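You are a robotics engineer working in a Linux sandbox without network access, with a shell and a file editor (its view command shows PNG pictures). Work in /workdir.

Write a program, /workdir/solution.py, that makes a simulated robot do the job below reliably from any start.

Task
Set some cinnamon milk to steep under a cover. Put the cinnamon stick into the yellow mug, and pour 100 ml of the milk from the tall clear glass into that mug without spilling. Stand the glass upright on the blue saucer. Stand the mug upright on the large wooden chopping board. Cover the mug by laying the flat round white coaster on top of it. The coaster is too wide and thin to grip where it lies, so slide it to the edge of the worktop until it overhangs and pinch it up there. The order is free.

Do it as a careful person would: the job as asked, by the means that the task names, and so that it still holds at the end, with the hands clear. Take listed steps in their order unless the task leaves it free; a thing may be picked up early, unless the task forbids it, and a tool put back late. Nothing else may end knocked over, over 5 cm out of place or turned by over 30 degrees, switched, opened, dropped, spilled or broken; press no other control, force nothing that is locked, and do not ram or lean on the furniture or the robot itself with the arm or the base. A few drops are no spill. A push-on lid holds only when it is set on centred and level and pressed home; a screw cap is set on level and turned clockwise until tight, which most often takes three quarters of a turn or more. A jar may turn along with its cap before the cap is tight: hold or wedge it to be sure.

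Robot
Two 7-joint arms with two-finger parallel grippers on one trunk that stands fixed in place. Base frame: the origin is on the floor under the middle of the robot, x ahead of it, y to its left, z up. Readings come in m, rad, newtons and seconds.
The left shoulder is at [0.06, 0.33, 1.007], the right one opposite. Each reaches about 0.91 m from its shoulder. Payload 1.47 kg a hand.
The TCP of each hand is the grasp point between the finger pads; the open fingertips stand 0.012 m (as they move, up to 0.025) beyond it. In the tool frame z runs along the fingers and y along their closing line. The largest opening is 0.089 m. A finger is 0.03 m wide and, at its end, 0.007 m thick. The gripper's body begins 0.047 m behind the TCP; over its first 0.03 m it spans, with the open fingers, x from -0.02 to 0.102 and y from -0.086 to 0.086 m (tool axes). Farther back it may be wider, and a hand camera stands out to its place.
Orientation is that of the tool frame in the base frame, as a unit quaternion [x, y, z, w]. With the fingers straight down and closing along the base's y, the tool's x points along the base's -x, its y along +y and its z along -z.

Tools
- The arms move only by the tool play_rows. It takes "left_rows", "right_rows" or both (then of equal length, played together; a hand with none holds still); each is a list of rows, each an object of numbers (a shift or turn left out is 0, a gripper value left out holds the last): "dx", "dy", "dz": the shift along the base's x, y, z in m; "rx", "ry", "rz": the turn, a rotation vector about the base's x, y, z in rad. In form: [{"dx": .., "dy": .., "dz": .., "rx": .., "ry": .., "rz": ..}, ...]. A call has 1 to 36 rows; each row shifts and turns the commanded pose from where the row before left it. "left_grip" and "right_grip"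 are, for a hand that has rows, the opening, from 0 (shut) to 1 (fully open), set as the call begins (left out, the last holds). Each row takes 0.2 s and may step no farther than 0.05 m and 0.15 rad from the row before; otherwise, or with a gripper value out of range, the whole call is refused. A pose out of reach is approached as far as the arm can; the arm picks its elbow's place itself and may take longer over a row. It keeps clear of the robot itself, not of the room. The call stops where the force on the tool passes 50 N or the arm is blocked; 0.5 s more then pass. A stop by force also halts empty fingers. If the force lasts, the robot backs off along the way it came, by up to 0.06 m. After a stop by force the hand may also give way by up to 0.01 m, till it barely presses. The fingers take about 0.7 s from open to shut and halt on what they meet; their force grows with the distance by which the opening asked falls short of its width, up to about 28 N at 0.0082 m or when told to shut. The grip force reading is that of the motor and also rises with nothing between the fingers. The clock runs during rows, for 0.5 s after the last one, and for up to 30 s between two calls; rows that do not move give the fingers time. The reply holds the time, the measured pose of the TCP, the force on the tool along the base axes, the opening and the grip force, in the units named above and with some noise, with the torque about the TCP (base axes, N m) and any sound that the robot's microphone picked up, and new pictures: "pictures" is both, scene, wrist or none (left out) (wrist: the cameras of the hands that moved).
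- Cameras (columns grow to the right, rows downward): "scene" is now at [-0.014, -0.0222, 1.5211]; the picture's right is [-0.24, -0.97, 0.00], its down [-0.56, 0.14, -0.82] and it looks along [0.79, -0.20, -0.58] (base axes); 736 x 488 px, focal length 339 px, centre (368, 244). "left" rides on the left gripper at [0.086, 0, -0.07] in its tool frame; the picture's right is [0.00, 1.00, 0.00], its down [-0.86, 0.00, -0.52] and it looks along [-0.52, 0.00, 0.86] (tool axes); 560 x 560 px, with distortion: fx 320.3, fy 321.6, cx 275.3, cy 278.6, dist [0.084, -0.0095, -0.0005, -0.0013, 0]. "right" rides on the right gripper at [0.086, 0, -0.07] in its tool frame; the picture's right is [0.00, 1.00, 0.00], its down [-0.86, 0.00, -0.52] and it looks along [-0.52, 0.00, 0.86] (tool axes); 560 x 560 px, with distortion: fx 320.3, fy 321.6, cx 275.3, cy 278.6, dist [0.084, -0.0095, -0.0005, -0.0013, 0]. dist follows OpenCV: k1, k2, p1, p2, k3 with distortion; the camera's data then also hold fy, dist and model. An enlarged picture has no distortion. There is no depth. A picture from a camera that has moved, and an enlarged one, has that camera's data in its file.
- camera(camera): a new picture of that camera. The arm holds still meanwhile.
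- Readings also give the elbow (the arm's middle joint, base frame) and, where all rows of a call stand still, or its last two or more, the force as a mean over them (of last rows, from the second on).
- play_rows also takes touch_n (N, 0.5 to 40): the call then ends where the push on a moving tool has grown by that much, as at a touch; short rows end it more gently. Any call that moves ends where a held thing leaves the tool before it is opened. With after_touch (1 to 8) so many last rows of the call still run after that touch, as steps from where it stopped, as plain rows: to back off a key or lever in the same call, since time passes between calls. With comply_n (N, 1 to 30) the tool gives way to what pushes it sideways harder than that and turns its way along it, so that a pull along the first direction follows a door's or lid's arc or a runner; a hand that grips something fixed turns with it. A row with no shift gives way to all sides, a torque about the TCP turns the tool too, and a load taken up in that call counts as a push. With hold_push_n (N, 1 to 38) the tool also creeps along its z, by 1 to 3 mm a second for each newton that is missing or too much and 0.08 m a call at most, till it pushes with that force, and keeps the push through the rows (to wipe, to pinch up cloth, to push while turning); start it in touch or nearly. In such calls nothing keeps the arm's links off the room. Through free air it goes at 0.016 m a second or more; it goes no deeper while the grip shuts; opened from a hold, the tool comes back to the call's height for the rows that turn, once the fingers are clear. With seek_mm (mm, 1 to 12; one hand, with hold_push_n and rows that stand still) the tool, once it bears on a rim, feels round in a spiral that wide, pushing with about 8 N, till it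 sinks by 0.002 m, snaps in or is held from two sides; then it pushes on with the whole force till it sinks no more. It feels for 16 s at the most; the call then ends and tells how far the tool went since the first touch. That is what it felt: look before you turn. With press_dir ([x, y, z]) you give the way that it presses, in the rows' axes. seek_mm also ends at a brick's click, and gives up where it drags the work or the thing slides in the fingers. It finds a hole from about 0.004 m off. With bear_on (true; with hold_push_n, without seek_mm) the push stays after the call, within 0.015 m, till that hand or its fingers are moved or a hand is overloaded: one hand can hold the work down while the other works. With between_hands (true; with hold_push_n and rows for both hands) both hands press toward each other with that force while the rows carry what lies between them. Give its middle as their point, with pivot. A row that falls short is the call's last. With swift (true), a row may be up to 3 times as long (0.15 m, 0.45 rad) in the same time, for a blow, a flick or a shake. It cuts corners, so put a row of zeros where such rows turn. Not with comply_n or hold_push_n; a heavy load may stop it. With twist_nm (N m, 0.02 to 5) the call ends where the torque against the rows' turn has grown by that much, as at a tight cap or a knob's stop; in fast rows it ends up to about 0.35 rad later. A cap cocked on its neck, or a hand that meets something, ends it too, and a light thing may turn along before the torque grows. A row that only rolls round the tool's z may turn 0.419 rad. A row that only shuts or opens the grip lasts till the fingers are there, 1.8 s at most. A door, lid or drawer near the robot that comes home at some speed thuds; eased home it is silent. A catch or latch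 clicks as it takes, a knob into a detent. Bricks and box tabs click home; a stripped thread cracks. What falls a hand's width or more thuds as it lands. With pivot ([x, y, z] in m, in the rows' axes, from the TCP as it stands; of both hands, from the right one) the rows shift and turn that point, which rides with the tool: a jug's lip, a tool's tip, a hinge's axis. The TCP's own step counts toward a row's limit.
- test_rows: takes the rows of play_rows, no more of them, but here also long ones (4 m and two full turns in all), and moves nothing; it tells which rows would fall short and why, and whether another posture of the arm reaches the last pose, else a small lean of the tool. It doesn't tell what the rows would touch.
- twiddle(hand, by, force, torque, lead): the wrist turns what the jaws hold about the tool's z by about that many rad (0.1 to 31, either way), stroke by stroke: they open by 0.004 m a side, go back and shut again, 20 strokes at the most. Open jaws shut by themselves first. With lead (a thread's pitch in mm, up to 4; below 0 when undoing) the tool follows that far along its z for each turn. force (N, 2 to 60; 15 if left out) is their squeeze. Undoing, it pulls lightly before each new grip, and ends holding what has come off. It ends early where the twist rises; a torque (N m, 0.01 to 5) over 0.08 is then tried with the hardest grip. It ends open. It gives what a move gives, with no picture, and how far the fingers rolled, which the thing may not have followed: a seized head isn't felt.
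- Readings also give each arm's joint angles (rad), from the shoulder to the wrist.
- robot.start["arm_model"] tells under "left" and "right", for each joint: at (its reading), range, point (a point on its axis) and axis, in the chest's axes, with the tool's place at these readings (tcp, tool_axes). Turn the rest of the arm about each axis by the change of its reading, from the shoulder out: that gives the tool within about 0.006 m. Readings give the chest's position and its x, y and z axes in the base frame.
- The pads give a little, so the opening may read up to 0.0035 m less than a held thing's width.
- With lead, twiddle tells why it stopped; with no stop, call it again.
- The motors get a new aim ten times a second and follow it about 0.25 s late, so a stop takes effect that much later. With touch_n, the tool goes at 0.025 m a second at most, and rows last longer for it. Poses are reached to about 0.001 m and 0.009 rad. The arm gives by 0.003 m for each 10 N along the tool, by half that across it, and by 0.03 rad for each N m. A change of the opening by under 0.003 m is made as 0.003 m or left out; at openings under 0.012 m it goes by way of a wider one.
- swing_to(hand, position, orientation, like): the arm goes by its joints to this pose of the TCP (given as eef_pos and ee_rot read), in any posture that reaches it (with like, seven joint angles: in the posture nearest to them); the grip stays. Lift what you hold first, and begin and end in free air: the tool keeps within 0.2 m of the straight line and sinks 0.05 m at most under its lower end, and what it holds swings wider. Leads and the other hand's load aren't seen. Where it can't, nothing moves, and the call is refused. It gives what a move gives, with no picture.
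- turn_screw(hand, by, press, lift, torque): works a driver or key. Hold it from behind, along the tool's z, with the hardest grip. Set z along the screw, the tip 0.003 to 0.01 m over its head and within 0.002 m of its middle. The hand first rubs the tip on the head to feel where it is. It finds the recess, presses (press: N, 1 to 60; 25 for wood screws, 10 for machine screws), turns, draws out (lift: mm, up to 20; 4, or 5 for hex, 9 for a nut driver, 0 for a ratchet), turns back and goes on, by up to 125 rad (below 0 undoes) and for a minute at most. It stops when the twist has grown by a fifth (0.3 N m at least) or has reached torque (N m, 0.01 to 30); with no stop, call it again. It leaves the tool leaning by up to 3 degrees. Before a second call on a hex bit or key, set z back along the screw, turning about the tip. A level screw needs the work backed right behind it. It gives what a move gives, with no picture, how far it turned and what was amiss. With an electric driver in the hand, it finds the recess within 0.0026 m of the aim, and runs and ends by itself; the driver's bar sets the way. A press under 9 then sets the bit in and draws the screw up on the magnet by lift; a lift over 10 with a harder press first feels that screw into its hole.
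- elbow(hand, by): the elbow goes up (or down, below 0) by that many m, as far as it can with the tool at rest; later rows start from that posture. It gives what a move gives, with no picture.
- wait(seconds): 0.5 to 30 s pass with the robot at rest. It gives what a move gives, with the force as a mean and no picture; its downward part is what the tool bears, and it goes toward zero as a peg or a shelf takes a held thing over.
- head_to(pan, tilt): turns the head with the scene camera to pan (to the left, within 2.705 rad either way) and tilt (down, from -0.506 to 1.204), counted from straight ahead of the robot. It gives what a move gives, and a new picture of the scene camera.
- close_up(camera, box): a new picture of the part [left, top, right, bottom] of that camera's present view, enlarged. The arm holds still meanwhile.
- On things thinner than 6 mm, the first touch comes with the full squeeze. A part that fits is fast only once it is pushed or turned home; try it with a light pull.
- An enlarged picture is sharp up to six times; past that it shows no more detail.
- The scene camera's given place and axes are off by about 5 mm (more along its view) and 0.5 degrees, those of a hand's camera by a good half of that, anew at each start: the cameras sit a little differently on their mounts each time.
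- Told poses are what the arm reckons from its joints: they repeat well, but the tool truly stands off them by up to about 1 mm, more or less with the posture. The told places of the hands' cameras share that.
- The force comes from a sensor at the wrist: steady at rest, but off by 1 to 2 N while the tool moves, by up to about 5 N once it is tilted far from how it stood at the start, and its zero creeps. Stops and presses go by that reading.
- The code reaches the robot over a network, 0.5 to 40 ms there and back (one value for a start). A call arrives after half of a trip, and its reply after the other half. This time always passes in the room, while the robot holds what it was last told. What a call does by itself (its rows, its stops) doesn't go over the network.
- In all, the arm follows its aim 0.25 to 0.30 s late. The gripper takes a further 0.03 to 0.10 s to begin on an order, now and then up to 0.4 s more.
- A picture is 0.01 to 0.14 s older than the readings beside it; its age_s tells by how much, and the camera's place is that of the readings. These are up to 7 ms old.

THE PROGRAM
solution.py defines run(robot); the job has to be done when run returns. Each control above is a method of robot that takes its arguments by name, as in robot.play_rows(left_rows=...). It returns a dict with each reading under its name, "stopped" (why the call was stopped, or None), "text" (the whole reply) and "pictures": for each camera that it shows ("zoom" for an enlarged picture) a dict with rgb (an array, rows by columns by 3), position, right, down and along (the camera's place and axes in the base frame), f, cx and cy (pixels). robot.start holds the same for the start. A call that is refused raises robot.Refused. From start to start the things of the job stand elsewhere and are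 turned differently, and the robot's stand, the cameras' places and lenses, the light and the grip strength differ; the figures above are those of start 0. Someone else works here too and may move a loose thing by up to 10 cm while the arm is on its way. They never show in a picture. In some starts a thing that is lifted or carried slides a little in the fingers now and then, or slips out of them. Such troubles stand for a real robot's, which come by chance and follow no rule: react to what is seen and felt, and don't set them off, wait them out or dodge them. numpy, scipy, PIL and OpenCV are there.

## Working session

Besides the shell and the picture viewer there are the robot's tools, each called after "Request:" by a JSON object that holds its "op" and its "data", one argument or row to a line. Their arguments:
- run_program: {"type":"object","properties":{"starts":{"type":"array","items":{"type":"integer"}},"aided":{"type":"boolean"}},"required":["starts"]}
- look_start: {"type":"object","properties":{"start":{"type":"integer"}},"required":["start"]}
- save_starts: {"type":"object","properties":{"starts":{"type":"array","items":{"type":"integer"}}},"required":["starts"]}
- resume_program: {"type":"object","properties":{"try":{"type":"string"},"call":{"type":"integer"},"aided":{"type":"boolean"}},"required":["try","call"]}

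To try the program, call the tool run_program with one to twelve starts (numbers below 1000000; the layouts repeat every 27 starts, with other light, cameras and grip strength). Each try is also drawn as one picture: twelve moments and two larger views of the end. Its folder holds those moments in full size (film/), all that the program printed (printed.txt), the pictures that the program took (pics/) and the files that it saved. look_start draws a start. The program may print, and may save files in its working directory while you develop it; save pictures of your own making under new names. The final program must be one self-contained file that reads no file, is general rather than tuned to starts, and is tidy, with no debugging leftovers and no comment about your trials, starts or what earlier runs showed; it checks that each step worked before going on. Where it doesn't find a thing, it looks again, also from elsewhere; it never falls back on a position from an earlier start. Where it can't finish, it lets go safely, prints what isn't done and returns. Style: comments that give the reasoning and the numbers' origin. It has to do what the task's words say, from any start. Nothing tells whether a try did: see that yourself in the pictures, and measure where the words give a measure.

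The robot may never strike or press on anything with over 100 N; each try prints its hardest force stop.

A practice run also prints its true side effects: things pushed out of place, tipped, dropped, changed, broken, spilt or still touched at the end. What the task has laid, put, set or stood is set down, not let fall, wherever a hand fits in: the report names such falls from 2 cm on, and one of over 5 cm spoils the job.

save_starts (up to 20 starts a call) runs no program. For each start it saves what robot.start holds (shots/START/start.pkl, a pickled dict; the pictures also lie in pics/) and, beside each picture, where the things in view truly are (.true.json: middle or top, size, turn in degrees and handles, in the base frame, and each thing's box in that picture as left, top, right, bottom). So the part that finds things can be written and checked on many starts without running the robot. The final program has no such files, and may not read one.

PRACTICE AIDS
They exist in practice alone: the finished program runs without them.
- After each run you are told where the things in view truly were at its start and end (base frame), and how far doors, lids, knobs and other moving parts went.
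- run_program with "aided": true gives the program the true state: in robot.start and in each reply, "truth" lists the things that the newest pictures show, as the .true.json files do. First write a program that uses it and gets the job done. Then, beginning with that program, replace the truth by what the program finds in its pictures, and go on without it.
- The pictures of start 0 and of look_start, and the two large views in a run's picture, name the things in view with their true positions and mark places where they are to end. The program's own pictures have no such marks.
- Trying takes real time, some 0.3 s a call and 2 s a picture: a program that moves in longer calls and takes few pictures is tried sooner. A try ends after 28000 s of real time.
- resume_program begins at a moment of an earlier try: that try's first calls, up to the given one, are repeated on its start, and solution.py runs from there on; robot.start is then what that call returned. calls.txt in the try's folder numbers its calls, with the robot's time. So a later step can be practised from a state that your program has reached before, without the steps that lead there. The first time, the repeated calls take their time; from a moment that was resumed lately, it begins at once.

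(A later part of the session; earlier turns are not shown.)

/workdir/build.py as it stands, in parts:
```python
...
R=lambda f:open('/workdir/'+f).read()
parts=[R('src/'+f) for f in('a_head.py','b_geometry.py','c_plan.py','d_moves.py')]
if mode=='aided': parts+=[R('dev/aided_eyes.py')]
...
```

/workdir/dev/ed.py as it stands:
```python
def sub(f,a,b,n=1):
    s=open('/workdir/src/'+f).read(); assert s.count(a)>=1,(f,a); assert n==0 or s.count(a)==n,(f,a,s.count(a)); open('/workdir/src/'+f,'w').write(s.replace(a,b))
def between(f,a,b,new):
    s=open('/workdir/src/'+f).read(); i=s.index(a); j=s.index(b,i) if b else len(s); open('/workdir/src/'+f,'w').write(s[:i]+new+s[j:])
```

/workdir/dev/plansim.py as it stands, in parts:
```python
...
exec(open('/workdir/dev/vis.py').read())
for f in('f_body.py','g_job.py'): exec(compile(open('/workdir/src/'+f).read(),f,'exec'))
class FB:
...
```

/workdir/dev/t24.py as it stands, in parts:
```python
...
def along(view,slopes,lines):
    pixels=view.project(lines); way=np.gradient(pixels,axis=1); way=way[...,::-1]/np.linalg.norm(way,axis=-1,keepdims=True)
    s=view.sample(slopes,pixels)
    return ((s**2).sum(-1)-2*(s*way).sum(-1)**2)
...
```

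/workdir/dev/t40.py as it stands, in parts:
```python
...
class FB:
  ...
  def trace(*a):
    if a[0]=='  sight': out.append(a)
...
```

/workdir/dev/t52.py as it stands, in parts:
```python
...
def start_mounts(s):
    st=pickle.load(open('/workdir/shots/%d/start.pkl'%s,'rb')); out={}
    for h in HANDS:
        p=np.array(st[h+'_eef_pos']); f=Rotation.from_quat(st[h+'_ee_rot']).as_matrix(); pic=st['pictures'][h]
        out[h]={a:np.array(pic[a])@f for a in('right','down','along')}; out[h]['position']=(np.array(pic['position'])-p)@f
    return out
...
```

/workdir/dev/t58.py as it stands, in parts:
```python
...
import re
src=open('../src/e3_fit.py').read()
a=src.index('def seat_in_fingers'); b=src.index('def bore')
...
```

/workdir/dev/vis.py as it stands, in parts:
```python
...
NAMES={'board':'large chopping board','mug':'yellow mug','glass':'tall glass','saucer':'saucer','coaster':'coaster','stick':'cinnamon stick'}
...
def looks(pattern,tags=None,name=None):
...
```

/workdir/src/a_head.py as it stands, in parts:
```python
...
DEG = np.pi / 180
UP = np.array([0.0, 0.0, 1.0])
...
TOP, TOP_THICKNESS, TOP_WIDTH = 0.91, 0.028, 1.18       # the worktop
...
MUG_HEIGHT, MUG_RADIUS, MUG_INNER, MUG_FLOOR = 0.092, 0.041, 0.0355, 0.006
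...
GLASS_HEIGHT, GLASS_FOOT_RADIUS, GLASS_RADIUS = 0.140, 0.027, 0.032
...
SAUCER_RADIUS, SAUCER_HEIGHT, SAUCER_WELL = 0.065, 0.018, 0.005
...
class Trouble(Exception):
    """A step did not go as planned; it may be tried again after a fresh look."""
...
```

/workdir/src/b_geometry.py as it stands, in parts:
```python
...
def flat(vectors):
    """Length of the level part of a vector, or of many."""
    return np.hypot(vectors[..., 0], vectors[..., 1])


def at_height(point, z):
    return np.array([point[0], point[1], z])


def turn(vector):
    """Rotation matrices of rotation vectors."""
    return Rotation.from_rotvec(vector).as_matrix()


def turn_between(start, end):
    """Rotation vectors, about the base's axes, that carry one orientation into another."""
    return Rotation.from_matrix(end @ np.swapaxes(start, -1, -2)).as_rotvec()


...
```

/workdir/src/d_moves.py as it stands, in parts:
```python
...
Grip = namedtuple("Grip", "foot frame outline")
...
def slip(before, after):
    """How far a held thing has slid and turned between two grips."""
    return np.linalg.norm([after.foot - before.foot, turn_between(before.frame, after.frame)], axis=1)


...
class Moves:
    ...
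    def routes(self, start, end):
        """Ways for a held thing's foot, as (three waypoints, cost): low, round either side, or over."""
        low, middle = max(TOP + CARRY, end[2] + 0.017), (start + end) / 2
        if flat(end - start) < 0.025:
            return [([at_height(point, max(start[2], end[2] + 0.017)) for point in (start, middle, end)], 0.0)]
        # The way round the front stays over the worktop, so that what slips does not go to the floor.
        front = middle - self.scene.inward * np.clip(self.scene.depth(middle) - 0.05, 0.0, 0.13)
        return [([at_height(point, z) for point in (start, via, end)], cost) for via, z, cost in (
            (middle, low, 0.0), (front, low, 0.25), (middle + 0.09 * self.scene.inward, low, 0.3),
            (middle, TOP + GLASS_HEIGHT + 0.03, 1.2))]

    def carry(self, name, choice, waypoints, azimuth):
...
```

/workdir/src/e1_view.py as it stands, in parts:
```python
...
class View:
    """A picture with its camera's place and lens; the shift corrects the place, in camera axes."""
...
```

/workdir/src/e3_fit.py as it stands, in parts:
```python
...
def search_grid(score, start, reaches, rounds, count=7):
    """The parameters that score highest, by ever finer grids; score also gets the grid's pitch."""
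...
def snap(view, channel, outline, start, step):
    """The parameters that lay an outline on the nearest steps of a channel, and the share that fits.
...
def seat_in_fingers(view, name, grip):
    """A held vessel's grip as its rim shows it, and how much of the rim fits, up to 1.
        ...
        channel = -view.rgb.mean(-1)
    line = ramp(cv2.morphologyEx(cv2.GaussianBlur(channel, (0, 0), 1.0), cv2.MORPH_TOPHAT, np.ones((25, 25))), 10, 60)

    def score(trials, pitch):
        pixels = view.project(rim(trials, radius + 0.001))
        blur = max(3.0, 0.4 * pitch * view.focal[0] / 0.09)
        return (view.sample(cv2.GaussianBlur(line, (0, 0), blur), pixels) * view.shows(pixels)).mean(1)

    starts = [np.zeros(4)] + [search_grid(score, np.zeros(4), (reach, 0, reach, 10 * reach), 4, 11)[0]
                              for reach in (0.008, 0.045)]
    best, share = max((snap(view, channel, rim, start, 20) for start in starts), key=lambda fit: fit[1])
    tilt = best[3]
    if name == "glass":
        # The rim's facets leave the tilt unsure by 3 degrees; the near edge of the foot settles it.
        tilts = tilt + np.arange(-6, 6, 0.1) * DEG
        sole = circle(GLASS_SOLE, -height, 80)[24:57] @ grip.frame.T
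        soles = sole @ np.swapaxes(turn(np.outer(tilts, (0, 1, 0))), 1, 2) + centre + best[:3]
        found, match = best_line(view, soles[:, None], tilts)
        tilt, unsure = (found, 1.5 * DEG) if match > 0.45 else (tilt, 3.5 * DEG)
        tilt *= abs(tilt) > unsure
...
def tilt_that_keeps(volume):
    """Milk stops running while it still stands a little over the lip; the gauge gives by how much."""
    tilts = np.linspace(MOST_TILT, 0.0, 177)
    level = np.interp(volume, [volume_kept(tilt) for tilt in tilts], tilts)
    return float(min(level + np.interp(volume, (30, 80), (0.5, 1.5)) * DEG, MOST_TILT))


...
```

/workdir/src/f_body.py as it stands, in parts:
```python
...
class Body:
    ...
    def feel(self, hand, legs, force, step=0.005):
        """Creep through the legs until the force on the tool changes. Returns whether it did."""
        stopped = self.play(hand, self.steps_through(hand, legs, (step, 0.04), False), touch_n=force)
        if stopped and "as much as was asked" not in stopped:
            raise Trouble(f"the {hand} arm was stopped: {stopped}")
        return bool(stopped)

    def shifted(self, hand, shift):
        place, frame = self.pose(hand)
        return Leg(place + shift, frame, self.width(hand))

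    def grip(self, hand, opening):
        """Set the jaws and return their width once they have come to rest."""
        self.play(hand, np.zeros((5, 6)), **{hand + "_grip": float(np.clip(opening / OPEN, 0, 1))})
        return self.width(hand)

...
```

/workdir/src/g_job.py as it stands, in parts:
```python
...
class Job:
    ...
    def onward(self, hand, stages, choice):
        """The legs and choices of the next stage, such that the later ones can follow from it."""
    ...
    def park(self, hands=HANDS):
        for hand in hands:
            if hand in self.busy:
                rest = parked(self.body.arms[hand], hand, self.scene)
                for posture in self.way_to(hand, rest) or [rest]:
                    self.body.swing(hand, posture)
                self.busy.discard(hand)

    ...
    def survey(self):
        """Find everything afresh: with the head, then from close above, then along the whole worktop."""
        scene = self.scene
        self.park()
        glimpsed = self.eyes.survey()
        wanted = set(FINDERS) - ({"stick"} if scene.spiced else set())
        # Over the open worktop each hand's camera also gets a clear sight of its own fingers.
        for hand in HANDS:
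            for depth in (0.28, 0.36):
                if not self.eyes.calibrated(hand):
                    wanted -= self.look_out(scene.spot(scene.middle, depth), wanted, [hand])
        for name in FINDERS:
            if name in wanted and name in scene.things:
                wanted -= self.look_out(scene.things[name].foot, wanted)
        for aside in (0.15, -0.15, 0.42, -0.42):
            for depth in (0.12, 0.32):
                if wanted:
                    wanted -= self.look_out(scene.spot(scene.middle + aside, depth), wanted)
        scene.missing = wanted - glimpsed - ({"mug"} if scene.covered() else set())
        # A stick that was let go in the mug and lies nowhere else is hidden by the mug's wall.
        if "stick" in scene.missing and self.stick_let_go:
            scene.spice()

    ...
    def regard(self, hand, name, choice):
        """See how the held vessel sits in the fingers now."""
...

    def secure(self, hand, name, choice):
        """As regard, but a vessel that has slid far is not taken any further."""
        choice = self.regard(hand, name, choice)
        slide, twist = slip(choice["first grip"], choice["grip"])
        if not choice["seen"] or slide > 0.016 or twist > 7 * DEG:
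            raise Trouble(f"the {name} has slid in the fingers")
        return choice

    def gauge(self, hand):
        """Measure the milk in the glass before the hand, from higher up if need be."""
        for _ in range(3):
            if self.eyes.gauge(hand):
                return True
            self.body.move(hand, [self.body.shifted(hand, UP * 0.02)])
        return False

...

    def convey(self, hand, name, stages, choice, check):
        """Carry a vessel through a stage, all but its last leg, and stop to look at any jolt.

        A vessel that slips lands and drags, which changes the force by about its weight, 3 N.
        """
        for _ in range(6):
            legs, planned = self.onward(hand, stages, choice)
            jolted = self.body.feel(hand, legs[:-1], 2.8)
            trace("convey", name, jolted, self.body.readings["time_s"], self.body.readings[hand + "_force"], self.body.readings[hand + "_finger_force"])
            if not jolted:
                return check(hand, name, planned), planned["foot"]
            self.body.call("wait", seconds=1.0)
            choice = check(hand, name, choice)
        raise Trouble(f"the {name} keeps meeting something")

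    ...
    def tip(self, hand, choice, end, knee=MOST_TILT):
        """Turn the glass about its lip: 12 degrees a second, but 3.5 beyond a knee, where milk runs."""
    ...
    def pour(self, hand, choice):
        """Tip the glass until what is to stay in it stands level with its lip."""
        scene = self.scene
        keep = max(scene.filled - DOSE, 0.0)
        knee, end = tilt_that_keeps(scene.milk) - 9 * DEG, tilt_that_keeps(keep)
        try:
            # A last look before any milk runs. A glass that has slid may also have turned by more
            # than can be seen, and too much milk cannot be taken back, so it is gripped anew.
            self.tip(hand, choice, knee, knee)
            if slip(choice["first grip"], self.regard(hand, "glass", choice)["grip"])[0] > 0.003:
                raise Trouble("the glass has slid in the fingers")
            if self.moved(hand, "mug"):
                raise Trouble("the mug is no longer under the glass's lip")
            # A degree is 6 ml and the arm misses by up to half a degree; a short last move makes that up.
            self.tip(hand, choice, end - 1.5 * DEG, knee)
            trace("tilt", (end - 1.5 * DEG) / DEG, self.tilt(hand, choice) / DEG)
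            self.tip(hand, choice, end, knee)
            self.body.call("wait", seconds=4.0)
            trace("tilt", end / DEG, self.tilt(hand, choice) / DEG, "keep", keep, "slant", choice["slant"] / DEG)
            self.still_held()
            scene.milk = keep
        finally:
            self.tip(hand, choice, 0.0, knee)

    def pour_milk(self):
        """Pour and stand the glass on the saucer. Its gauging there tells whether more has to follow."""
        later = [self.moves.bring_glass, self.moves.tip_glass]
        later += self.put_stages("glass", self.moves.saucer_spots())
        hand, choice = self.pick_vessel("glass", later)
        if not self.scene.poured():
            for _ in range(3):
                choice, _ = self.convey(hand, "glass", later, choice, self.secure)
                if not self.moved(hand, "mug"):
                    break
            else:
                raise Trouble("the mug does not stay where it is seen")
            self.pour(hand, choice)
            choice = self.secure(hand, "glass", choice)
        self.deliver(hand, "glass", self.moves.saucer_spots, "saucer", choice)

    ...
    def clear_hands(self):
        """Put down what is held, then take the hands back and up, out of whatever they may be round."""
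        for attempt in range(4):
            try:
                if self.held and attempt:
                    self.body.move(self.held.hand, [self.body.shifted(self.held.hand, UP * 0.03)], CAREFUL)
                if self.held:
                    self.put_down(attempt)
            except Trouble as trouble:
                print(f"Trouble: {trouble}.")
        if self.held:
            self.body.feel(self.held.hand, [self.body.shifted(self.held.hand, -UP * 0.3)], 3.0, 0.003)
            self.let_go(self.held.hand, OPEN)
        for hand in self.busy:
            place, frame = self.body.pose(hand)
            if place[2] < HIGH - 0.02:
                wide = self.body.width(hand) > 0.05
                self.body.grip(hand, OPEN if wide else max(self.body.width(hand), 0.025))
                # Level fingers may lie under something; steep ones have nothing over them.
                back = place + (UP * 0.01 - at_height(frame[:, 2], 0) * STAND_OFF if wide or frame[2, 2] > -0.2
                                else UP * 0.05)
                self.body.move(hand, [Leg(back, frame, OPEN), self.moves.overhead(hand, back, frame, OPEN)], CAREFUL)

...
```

```bash
cd /workdir/dev; cat > e52.py <<'EOF'
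from ed import *
f='e3_fit.py'
sub(f,'''    starts = [np.zeros(4)] + [search_grid(score, np.zeros(4), (reach, 0, reach, 10 * reach), 4, 11)[0]
                              for reach in (0.008, 0.045)]
    best, share = max((snap(view, channel, rim, start, 20) for start in starts), key=lambda fit: fit[1])
''','''    starts = [np.zeros(4)] + [search_grid(score, np.zeros(4), (reach, 0, reach, twist), 4, count)[0]
                              for reach, twist, count in ((0.008, 0.08, 11), (0.045, 0, 25), (0.045, 0.45, 11))]
    # A ring looks the same when it is tipped over past the line of sight, so tilt counts against a fit.
    best, share = max((snap(view, channel, rim, start, 20) for start in starts),
                      key=lambda fit: fit[1] - abs(fit[0][3]))
''')
sub(f,'(0.5, 1.5)) * DEG','(0.5, 1.1)) * DEG')
f='g_job.py'
sub(f,'''        choice = self.regard(hand, name, choice)
        choice["first grip"] = choice["grip"]
''','''        upright, choice = choice["grip"].frame, self.regard(hand, name, choice)
        choice["first grip"] = choice["grip"]._replace(frame=upright)
''')
sub(f,'''    def convey(self, hand, name, stages, choice, check):
        """Carry a vessel through a stage, all but its last leg, and stop to look at any jolt.

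        A vessel that slips lands and drags, which changes the force by about its weight, 3 N.
        """
        for _ in range(6):
            legs, planned = self.onward(hand, stages, choice)
            jolted = self.body.feel(hand, legs[:-1], 2.8)
''','''    def up_to_saucer(self, hand, legs, grip):
        """The legs as far as to where a carried vessel comes next to the saucer, or None if it does not."""
        saucer, last = self.scene.things.get("saucer"), self.body.shifted(hand, 0)

        def gap(leg):
            return flat(leg.place + leg.frame @ grip.foot - saucer.foot) - SAUCER_RADIUS - MUG_RADIUS

        if saucer and gap(last) > 0.025:
            for done, (start, end) in enumerate(zip([last] + legs, legs)):
                for share in np.linspace(0, 1, 100):
                    part = end._replace(place=start.place + share * (end.place - start.place),
                                        frame=turn(share * turn_between(start.frame, end.frame)) @ start.frame)
                    if gap(part) < 0.01:
                        return legs[:done] + [part]
        return None

    def convey(self, hand, name, stages, choice, check):
        """Carry a vessel through a stage, all but its last leg, and check it on the way.

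        A vessel that slips lands and drags, which changes the force by about its weight, 3 N. One
        that only slides lower would push the light saucer along unfelt, so it is checked before that.
        """
        for _ in range(7):
            legs, planned = self.onward(hand, stages, choice)
            partway = self.up_to_saucer(hand, legs[:-1], choice["grip"])
            jolted = self.body.feel(hand, partway or legs[:-1], 2.8)
''')
sub(f,'''            if not jolted:
                return check''','''            if not jolted and not partway:
                return check''')
sub(f,'''            # A last look before any milk runs. A glass that has slid may also have turned by more
            # than can be seen, and too much milk cannot be taken back, so it is gripped anew.
            self.tip(hand, choice, knee, knee)
            if slip(choice["first grip"], self.regard(hand, "glass", choice)["grip"])[0] > 0.003:
                raise Trouble("the glass has slid in the fingers")
''','''            # A last look before any milk runs.
            self.tip(hand, choice, knee, knee)
            self.unshifted(hand, "glass", choice)
''')
sub(f,'''                choice, _ = self.convey(hand, "glass", later, choice, self.secure)
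''','''                choice, _ = self.convey(hand, "glass", later, choice, self.unshifted)
''')
between(f,'''    def secure(self''','''    def gauge(''','''    def secure(self, hand, name, choice, limits=(0.016, 7 * DEG)):
        """As regard, but a vessel that has slid or turned far is not taken any further."""
        choice = self.regard(hand, name, choice)
        if not choice["seen"] or any(slip(choice["first grip"], choice["grip"]) > limits):
            raise Trouble(f"the {name} has slid in the fingers")
        return choice

    def unshifted(self, hand, name, choice):
        """For pouring, any slide is too much: the glass may also have turned by more than can be seen."""
        return self.secure(hand, name, choice, (0.003, 1 * DEG))

''')
sub(f,'''            except Trouble as trouble:
                print(f"Trouble: {trouble}.")
        if self.held:''','''            except Exception as trouble:
                print(f"Trouble: {trouble}.")
                trace("TROUBLE", repr(trouble), __import__("traceback").format_exc() if not isinstance(trouble, Trouble) else "")
        if self.held:''')
sub(f,'''            except Trouble as trouble:
                print(f"Trouble: {trouble}.")
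                trace("TROUBLE", trouble, self.body.readings["time_s"])
''','''            except Exception as trouble:    # also a fit that breaks down on an odd picture
                print(f"Trouble: {trouble}.")
                trace("TROUBLE", repr(trouble), self.body.readings["time_s"], __import__("traceback").format_exc() if not isinstance(trouble, Trouble) else "")
''')
EOF
PYTHONPATH=. python e52.py; cat > t59.py <<'EOF'
# seat fits on all logged pictures, against the truth
exec(open('t52.py').read().split("if __name__")[0])
bad=0;n=0;T0=time.time()
for pat in sys.argv[1:]:
  for r in looks(pat,tags=['seat']):
    s=int(r['run'].split('start')[1])
    if s>29 or 'shifts' not in r or r['name'] not in r['T']: continue
    h=r['cam']; place,frame=r['poses'][h]
    near=View({**r['pic'],**start_mounts(s)[h]},r['shifts'][h][1]); near.clear[int(near.centre[1] + near.focal[1] * np.tan(37 * DEG)):] = 0
    g=Grip(*r['grip']); st,sh=seat_in_fingers(near,r['name'],g); t=[t for t in r['truth'] if t['name']==NAMES[r['name']]][0]
    H=MUG_HEIGHT if r['name']=='mug' else GLASS_HEIGHT; ax=frame@st.frame[:,2]; c=place+frame@st.foot+ax*H/2
    tc=r['T'][r['name']].foot+UP*t['size'][2]/2; e=1000*(c-tc); tilt=np.arccos(min(1,ax[2]))/DEG; n+=1
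    if sh<0.45 or np.linalg.norm(e)>4.5 or abs(tilt-t['tilt'])>2: print(r['id'],r['name'],'share %.2f'%sh,'err',np.round(e,1),'tilt %.1f true %d'%(tilt,t['tilt']),'knee' if 'pour' in r['stack'] else '')
print(n,(time.time()-T0)/n)
EOF
export OMP_NUM_THREADS=1; python t59.py '02[5-9]*' '03*'
```

```text
262 0.21209390654818702
```

```bash
cd /workdir/dev; cat > e53.py <<'EOF'
from ed import *
f='d_moves.py'
sub(f,'''        return [([at_height(point, z) for point in (start, via, end)], cost) for via, z, cost in (
            (middle, low, 0.0), (front, low, 0.25), (middle + 0.09 * self.scene.inward, low, 0.3),
            (middle, TOP + GLASS_HEIGHT + 0.03, 1.2))]
''','''        routes = []
        for via, z, cost in ((middle, low, 0.0), (front, low, 0.25), (middle + 0.09 * self.scene.inward, low, 0.3),
                             (middle, TOP + GLASS_HEIGHT + 0.03, 1.2)):
            # Passing over the saucer is less liked, since a vessel that slid lower would take it along.
            if "saucer" in self.scene.things:
                gaps = flat(np.linspace((start, via), (via, end), 20) - self.scene.things["saucer"].foot)
                cost += 0.5 * (gaps.min() < SAUCER_RADIUS + MUG_RADIUS)
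            routes.append(([at_height(point, z) for point in (start, via, end)], cost))
        return routes
'''.replace('gaps','spans'))
f='g_job.py'
sub(f,'''            self.park()
        except Trouble as trouble:''','''            self.park()
        except Exception as trouble:''')
EOF
PYTHONPATH=. python e53.py; cd ..; python build.py dev; cat src/c_plan.py | sed -n 1,213p
```

```text
2363 lines
# ---------------------------------------------------------------------------------------------
# Clearance and the search for moves
# ---------------------------------------------------------------------------------------------

# One straight move of the tool. "load" holds the spheres of a carried thing in the tool frame;
# "touch" lists the (part, obstacle) pairs that are meant to meet, with part "all" for the hand.
Leg = namedtuple("Leg", "place frame width load touch", defaults=(None, ()))

# A way to do one stage of a step: its legs, how much it is disliked, and what it has settled.
Option = namedtuple("Option", "legs cost choice")

# A planned run of stages: "first" and "last" are postures, "choice" is all that has been settled,
# and "stages" holds, for each stage, its legs and what had been settled with it.
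Plan = namedtuple("Plan", "hand first last stages cost choice")

Prism = namedtuple("Prism", "x y yaw half_x half_y radius low high")


def post(place, radius, low, high):
    return Prism(place[0], place[1], 0.0, 0.0, 0.0, radius, low, high)


def spheres(points, radius):
    points = np.reshape(points, (-1, 3))
    return np.column_stack([points, np.broadcast_to(radius, len(points))])


def fingertip(width):
    """How far the fingertips stand beyond the TCP; the linkage swings them out as it shuts."""
    return float(np.interp(width, (0.0, 0.025, 0.061, OPEN), (0.025, 0.024, 0.020, 0.012)))


def finger_spheres(width):
    tip, half = fingertip(width), width / 2
    return np.array([[x, side * (half + out), tip - back, radius]
                     for x in (-0.010, 0.010) for side in (-1, 1)
                     for out, back, radius in ((0.003, 0.004, 0.005), (0.006, 0.022, 0.007))])


def palm_spheres(width):
    """Knuckles, body, the boss under it, camera and wrist housing, from pictures and touches."""
    widths = (0.008, 0.025, 0.061, OPEN)
    out = np.interp(width, widths, (0.056, 0.064, 0.078, 0.086)) - 0.014
    back = np.interp(width, widths, (-0.043, -0.047, -0.058, -0.070))
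    paired = [(0, width / 2 + 0.012, fingertip(width) - 0.045, 0.014), (0, out, back, 0.016),
              (0, 0.045, -0.09, 0.016), (0.004, 0.026, -0.071, 0.026), (0, 0.018, -0.115, 0.036),
              (-0.041, 0.004, -0.097, 0.016)]
    return np.array([(x, side * y, z, r) for x, y, z, r in paired for side in (-1, 1)]
                    + [(0.095, 0, -0.083, 0.022), (0.065, 0, -0.105, 0.014), (0, 0, -0.16, 0.040),
                       (0, 0, -0.21, 0.045), (0, 0, -0.27, 0.047)])


def arm_spheres(arm, points, axes):
    """Upper arm, elbow, the plate that joins its outer end to the forearm, forearm and wrist."""
    elbow, wrist, side = points[:, 3], points[:, 5], -arm.sense * axes[:, 3]
    forearm = axes[:, 4] * np.sign((axes[:, 4] * (wrist - elbow)).sum(1, keepdims=True))
    stub = wrist - 0.25 * forearm
    balls = (((points[:, 1] + 2 * points[:, 2]) / 3, 0.08), (elbow - 0.015 * side, 0.07),
             (elbow + 0.06 * side, 0.065), ((elbow + stub) / 2 + 0.08 * side, 0.055),
             (stub + 0.065 * side, 0.055), (stub, 0.06), (wrist - 0.17 * forearm, 0.055),
             (wrist - 0.09 * forearm, 0.065), (wrist + 0.04 * axes[:, 5], 0.05),
             (wrist - 0.04 * axes[:, 5], 0.05))
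    return np.stack([centre for centre, _ in balls], 1), np.array([radius for _, radius in balls])


def gaps(prisms, centres, radii):
    """Distance from spheres (n, m) to upright prisms with round corners (k): shape (n, m, k)."""
    x, y, yaw, half_x, half_y, radius, low, high = np.array(prisms, np.float32).T
    centres = centres.astype(np.float32)[..., None]
    dx, dy, z = centres[..., 0, :] - x, centres[..., 1, :] - y, centres[..., 2, :]
    a = np.abs(dx * np.cos(yaw) + dy * np.sin(yaw)) - half_x
    b = np.abs(dy * np.cos(yaw) - dx * np.sin(yaw)) - half_y
    side = np.maximum(np.sqrt(np.maximum(a, 0) ** 2 + np.maximum(b, 0) ** 2) - radius, 0)
    over = np.maximum(np.maximum(low - z, z - high), 0)
    return np.sqrt(side * side + over * over) - np.asarray(radii, np.float32)[..., None]


class Planner:
    """Beam search over the stages of a step, for one arm among given obstacles."""

    # Least clearance. Fingers and loads pass close by design; the arm's model is the roughest.
    MARGINS = {"fingers": 0.003, "load": 0.003, "palm": 0.003, "arm": 0.010}
    ROOMY = 0.03            # more clearance than this earns nothing: twice the head camera's error
    LIMIT_MARGIN = 0.07     # rad that every joint stays inside its range

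    def __init__(self, hand, arm, obstacles, leeway=0.0):
        self.hand, self.arm, self.leeway = hand, arm, leeway      # leeway is taken off the margins
        self.names, self.prisms = list(obstacles), list(obstacles.values())

    def clearance(self, joints, width, loads=None, touch=()):
        """The clearance to spare in each posture."""
        place, frame, points, axes = self.arm.forward(joints)
        parts = {"fingers": finger_spheres(width), "palm": palm_spheres(width)}
        if loads is not None:
            parts["load"] = loads
        centres = {part: place[:, None] + balls[..., :3] @ np.swapaxes(frame, 1, 2)
                   for part, balls in parts.items()}
        radii = {part: balls[..., 3] for part, balls in parts.items()}
        centres["arm"], radii["arm"] = arm_spheres(self.arm, points, axes)
        spare = np.ones(len(joints))
        for part, balls in centres.items():
            skipped = {name for who, name in touch if who == part or (who == "all" and part != "arm")}
            if part == "arm":
                skipped.add(self.hand + " base")
            # Only obstacles near the cloud of all these spheres need the exact test.
            low, high = balls.min((0, 1)), balls.max((0, 1))
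            near = gaps(self.prisms, (low + high)[None, None] / 2,
                        np.linalg.norm(high - low) / 2 + radii[part].max())[0, 0] < 2 * self.ROOMY
            prisms = [p for p, name, close in zip(self.prisms, self.names, near)
                      if close and name not in skipped]
            if prisms:
                least = gaps(prisms, balls, radii[part]).min((1, 2))
                spare = np.minimum(spare, least - self.MARGINS[part] + self.leeway)
        # The hand against its own upper arm, and the wrist against the column it stands on.
        own = np.linalg.norm(centres["palm"] - centres["arm"][:, :1], axis=2) - radii["palm"] - 0.08
        column = gaps([self.prisms[self.names.index(self.hand + " base")]], centres["arm"][:, 6:],
                      radii["arm"][6:])
        return np.minimum(spare, np.minimum(own.min(1), column.min((1, 2))))

    def swing_clearance(self, start, ends, width):
        """The clearance to spare on the straight ways in joint space from one posture to many."""
        shares = np.linspace(0, 1, 14)[1:-1, None, None]
        joints = (start + shares * (ends - start)).reshape(-1, 7)
        return self.clearance(joints, width).reshape(len(shares), -1).min(0)

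    def follow(self, joints, options):
        """Run each option's legs from its posture. Returns end postures and costs (inf: no way)."""
        joints, cost = joints.copy(), np.zeros(len(joints))
        for number, model in enumerate(options[0].legs):
            alive = np.flatnonzero(np.isfinite(cost))
            if not len(alive):
                break
            legs = [options[i].legs[number] for i in alive]
            loads = None if model.load is None else np.array([leg.load for leg in legs])
            place, frame, _, _ = self.arm.forward(joints[alive])
            shift = np.array([leg.place for leg in legs]) - place
            spin = turn_between(frame, np.array([leg.frame for leg in legs]))
            # Steps of 3 cm or 0.17 rad are too short to jump over any of the things.
            size = np.maximum(np.linalg.norm(shift, axis=1) / 0.03, np.linalg.norm(spin, axis=1) / 0.17)
            counts = np.maximum(1, np.ceil(size))
            worst = np.zeros(len(alive))
            for step in range(1, int(counts.max()) + 1):
                on = np.flatnonzero((step <= counts) & np.isfinite(worst))
                if not len(on):
                    break
                share, before = (step / counts[on])[:, None], joints[alive[on]]
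                after, miss, agility = self.arm.approach(
                    before, place[on] + share * shift[on], turn(share * spin[on]) @ frame[on], 3)
                joints[alive[on]] = after
                spare = self.clearance(after, model.width, None if loads is None else loads[on],
                                       model.touch)
                limit = np.minimum(after - self.arm.low, self.arm.high - after).min(1)
                travel = np.abs(after - before).max(1)
                # Agility is about 0.1 in the open and 0 with the arm stretched or axes in line.
                unease = (np.maximum(0, 1 - spare / self.ROOMY) ** 2 + np.maximum(0, 1 - limit / 0.4) ** 2
                          + 2 * np.maximum(0, 1 - agility / 0.04) ** 2)
                unease[(miss > 1e-3) | (spare < 0) | (limit < self.LIMIT_MARGIN) | (travel > 0.5)
                       | (agility < 0.008)] = np.inf
                worst[on] = np.maximum(worst[on], unease)
                cost[alive[on]] += 0.03 * travel
            cost[alive] += worst * min(1.0, 3 / len(options[0].legs))
        return joints, cost

    def extend(self, plans, stage, breadth):
        """Try every option of the next stage on every plan, and keep the best."""
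        offers = {id(plan.choice): plan.choice for plan in plans}
        offers = {key: stage(self.hand, choice) for key, choice in offers.items()}
        pairs = [(plan, option) for plan in plans for option in offers[id(plan.choice)]]
        if not pairs:
            return []
        lasts, costs = self.follow(np.array([plan.last for plan, _ in pairs]), [o for _, o in pairs])
        costs += [plan.cost + option.cost for plan, option in pairs]
        return self.best([(plan, option, last, cost) for (plan, option), last, cost
                          in zip(pairs, lasts, costs) if np.isfinite(cost)], breadth)

    @staticmethod
    def best(results, breadth):
        """The cheapest, with at most four postures for an option, so that the beam stays varied."""
        kept, choices, counts = [], {}, {}
        for plan, option, last, cost in sorted(results, key=lambda result: result[3]):
            key = id(option)
            counts[key] = counts.get(key, 0) + 1
            if counts[key] <= 4 and len(kept) < breadth:
                choice = choices.setdefault(key, {**plan.choice, **option.choice})
                kept.append(Plan(plan.hand, plan.first, last, plan.stages + [(option.legs, choice)],
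                                 cost, choice))
        return kept

    def search(self, stages, joints, choice, free, breadth):
        """Plans for all stages, best first.

        They begin in the present posture or, if free, in any posture at the first leg's pose.
        """
        if free:
            options = stages[0](self.hand, choice)
            if not options:
                return []
            index, firsts = self.arm.postures(np.array([o.legs[0].place for o in options]),
                                              np.array([o.legs[0].frame for o in options]))
            if not len(index):
                return []
            lasts, costs = self.follow(firsts, [options[i] for i in index])
            costs += 0.05 * np.abs(firsts - joints).max(1) + [options[i].cost for i in index]
            plans = self.best([(Plan(self.hand, first, first, [], 0.0, choice), options[i], last, cost)
                               for i, first, last, cost in zip(index, firsts, lasts, costs)
                               if np.isfinite(cost)], breadth)
        else:
            plans = self.extend([Plan(self.hand, joints, joints, [], 0.0, choice)], stages[0], breadth)
        for stage in stages[1:]:
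            plans = self.extend(plans, stage, breadth)
        return plans
```

Request:
{"op": "run_program", "data": {
  "starts": [6,5,11,13,14,15,16,17],
  "aided": true
}}

```text
start 6: the program ran to its end; ended at 460 s after 227 calls; force stops 0; side effects: none; picture: runs/032_start6/film.png
truly, at the start (base frame, m): cinnamon stick middle [0.711, -0.286, 0.915], turned -69.0 degrees; yellow mug middle [0.692, -0.409, 0.956], turned -45.0 degrees; tall glass middle [0.814, -0.016, 0.98], turned -87.0 degrees; saucer middle [0.755, -0.172, 0.919], turned -124.0 degrees; large chopping board top [0.446, -0.566, 0.928], turned -45.0 degrees; coaster middle [0.568, -0.231, 0.913], turned -56.0 degrees
truly, at the end (base frame, m): yellow mug middle [0.489, -0.615, 0.974], turned -101.0 degrees; tall glass middle [0.755, -0.175, 0.986], turned -119.0 degrees; saucer middle [0.755, -0.172, 0.919], turned -124.0 degrees; large chopping board top [0.446, -0.566, 0.928], turned -45.0 degrees; coaster middle [0.494, -0.592, 1.024], turned -95.0 degrees
Done: 101 ml of milk steep under the coaster.

start 5: the program ran to its end; ended at 452 s after 240 calls; force stops 0; side effects: none; picture: runs/032_start5/film.png
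truly, at the start (base frame, m): cinnamon stick middle [0.54, 0.47, 0.915], turned -61.0 degrees; yellow mug middle [0.74, 0.268, 0.956], turned -51.0 degrees; tall glass middle [0.569, 0.67, 0.98], turned -107.0 degrees; saucer middle [0.29, 0.475, 0.919], turned 177.0 degrees; large chopping board top [0.919, 0.092, 0.928], turned 45.0 degrees; coaster middle [0.622, 0.198, 0.913], turned 45.0 degrees
truly, at the end (base frame, m): yellow mug middle [0.835, 0.036, 0.974], turned -50.0 degrees; large chopping board top [0.919, 0.092, 0.928], turned 45.0 degrees; coaster middle [0.822, 0.051, 1.024], turned -3.0 degrees
truly, parts that move: island top drawer slides from 0 (shut) to 430 (open) mm: 0 at the start, 0 to 0 on the way, 0 at the end; island cupboard door turns from 0 (shut) to 105 (open) degrees: 0 at the start, 0 to 0 on the way, 0 at the end
Trouble: the glass has slid in the fingers.
Done: 97 ml of milk steep under the coaster.

start 11: the program ran to its end; ended at 378 s after 190 calls; force stops 0; side effects: none; picture: runs/032_start11/film.png
truly, at the start (base frame, m): cinnamon stick middle [0.586, 0.539, 0.915], turned -116.0 degrees; yellow mug middle [0.779, 0.2, 0.956], turned 0.0 degrees; tall glass middle [0.686, 0.559, 0.98], turned 54.0 degrees; saucer middle [0.531, 0.359, 0.919], turned -2.0 degrees; large chopping board top [0.715, -0.085, 0.928], turned 0.0 degrees; coaster middle [0.631, 0.193, 0.913], turned 82.0 degrees
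truly, at the end (base frame, m): yellow mug middle [0.631, -0.037, 0.974], turned -12.0 degrees; tall glass middle [0.534, 0.361, 0.986], turned -2.0 degrees; saucer middle [0.531, 0.359, 0.919], turned -2.0 degrees; coaster middle [0.611, -0.032, 1.024], turned 70.0 degrees
truly, parts that move: island top drawer slides from 0 (shut) to 430 (open) mm: 0 at the start, 0 to 0 on the way, 0 at the end; island cupboard door turns from 0 (shut) to 105 (open) degrees: 0 at the start, 0 to 0 on the way, 0 at the end
Done: 100 ml of milk steep under the coaster.

start 13: the program ran to its end; ended at 357 s after 173 calls; force stops 0; side effects: none; picture: runs/032_start13/film.png
truly, at the start (base frame, m): cinnamon stick middle [0.681, 0.236, 0.915], turned -73.0 degrees; yellow mug middle [0.779, 0.2, 0.956], turned 0.0 degrees; tall glass middle [0.715, 0.612, 0.98], turned -10.0 degrees; saucer middle [0.536, 0.549, 0.919], turned -63.0 degrees; large chopping board top [0.715, -0.085, 0.928], turned 0.0 degrees; coaster middle [0.56, 0.182, 0.913], turned -74.0 degrees
truly, at the end (base frame, m): yellow mug middle [0.634, -0.038, 0.974], turned -19.0 degrees; tall glass middle [0.54, 0.545, 0.986], turned -75.0 degrees; saucer middle [0.536, 0.549, 0.919], turned -63.0 degrees; coaster middle [0.614, -0.029, 1.024], turned -96.0 degrees
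truly, parts that move: island top drawer slides from 0 (shut) to 430 (open) mm: 0 at the start, 0 to 0 on the way, 0 at the end; island cupboard door turns from 0 (shut) to 105 (open) degrees: 0 at the start, 0 to 0 on the way, 0 at the end
Done: 101 ml of milk steep under the coaster.

start 14: the program ran to its end; ended at 361 s after 174 calls; force stops 0; side effects: none; picture: runs/032_start14/film.png
truly, at the start (base frame, m): cinnamon stick middle [0.551, 0.562, 0.915], turned -6.0 degrees; yellow mug middle [0.779, 0.25, 0.956], turned 0.0 degrees; tall glass middle [0.709, 0.491, 0.98], turned -23.0 degrees; saucer middle [0.601, 0.683, 0.919], turned 17.0 degrees; large chopping board top [0.715, -0.035, 0.928], turned 0.0 degrees; coaster middle [0.62, 0.255, 0.913], turned 164.0 degrees
truly, at the end (base frame, m): yellow mug middle [0.632, 0.008, 0.974], turned -33.0 degrees; tall glass middle [0.6, 0.683, 0.986], turned -26.0 degrees; saucer middle [0.601, 0.683, 0.919], turned 18.0 degrees; coaster middle [0.613, 0.02, 1.024], turned 149.0 degrees
truly, parts that move: island top drawer slides from 0 (shut) to 430 (open) mm: 0 at the start, 0 to 0 on the way, 0 at the end; island cupboard door turns from 0 (shut) to 105 (open) degrees: 0 at the start, 0 to 0 on the way, 0 at the end
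Done: 95 ml of milk steep under the coaster.

start 15: the program ran to its end; ended at 389 s after 196 calls; force stops 0; side effects: none; picture: runs/032_start15/film.png
truly, at the start (base frame, m): cinnamon stick middle [0.737, 0.481, 0.915], turned -139.0 degrees; yellow mug middle [0.724, 0.273, 0.956], turned 73.0 degrees; tall glass middle [0.66, 0.592, 0.98], turned -92.0 degrees; saucer middle [0.576, 0.442, 0.919], turned 69.0 degrees; large chopping board top [0.715, -0.035, 0.928], turned 0.0 degrees; coaster middle [0.53, 0.237, 0.913], turned -79.0 degrees
truly, at the end (base frame, m): yellow mug middle [0.629, 0.029, 0.974], turned 39.0 degrees; tall glass middle [0.574, 0.438, 0.986], turned -155.0 degrees; saucer middle [0.576, 0.442, 0.919], turned 69.0 degrees; coaster middle [0.612, 0.017, 1.024], turned -96.0 degrees
truly, parts that move: island top drawer slides from 0 (shut) to 430 (open) mm: 0 at the start, 0 to 0 on the way, 0 at the end; island cupboard door turns from 0 (shut) to 105 (open) degrees: 0 at the start, 0 to 0 on the way, 0 at the end
Done: 104 ml of milk steep under the coaster.

start 16: the program ran to its end; ended at 358 s after 175 calls; force stops 0; side effects: none; picture: runs/032_start16/film.png
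truly, at the start (base frame, m): cinnamon stick middle [0.736, 0.354, 0.915], turned 6.0 degrees; yellow mug middle [0.779, 0.25, 0.956], turned 0.0 degrees; tall glass middle [0.596, 0.473, 0.98], turned 102.0 degrees; saucer middle [0.676, 0.643, 0.919], turned -163.0 degrees; large chopping board top [0.715, -0.035, 0.928], turned 0.0 degrees; coaster middle [0.539, 0.23, 0.913], turned 15.0 degrees
truly, at the end (base frame, m): yellow mug middle [0.622, 0.004, 0.974], turned -44.0 degrees; tall glass middle [0.676, 0.643, 0.986], turned 105.0 degrees; saucer middle [0.676, 0.643, 0.919], turned -163.0 degrees; coaster middle [0.608, 0.017, 1.024], turned -15.0 degrees
truly, parts that move: island cupboard door turns from 0 (shut) to 105 (open) degrees: 0 at the start, 0 to 0 on the way, 0 at the end
Done: 105 ml of milk steep under the coaster.

start 17: the program ran to its end; ended at 372 s after 178 calls; force stops 0; side effects: none; picture: runs/032_start17/film.png
truly, at the start (base frame, m): cinnamon stick middle [0.55, 0.416, 0.915], turned 147.0 degrees; yellow mug middle [0.763, 0.338, 0.956], turned 45.0 degrees; tall glass middle [0.521, 0.665, 0.98], turned 120.0 degrees; saucer middle [0.39, 0.377, 0.919], turned -46.0 degrees; large chopping board top [0.919, 0.092, 0.928], turned 45.0 degrees; coaster middle [0.596, 0.21, 0.913], turned -73.0 degrees
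truly, at the end (base frame, m): yellow mug middle [0.831, 0.06, 0.974], turned 0.0 degrees; tall glass middle [0.386, 0.381, 0.986], turned 107.0 degrees; saucer middle [0.39, 0.377, 0.919], turned -46.0 degrees; large chopping board top [0.919, 0.092, 0.928], turned 45.0 degrees; coaster middle [0.816, 0.063, 1.024], turned -105.0 degrees
truly, parts that move: island top drawer slides from 0 (shut) to 430 (open) mm: 0 at the start, 0 to 0 on the way, 0 at the end; island cupboard door turns from 0 (shut) to 105 (open) degrees: 0 at the start, 0 to 0 on the way, 0 at the end
Done: 101 ml of milk steep under the coaster.
```

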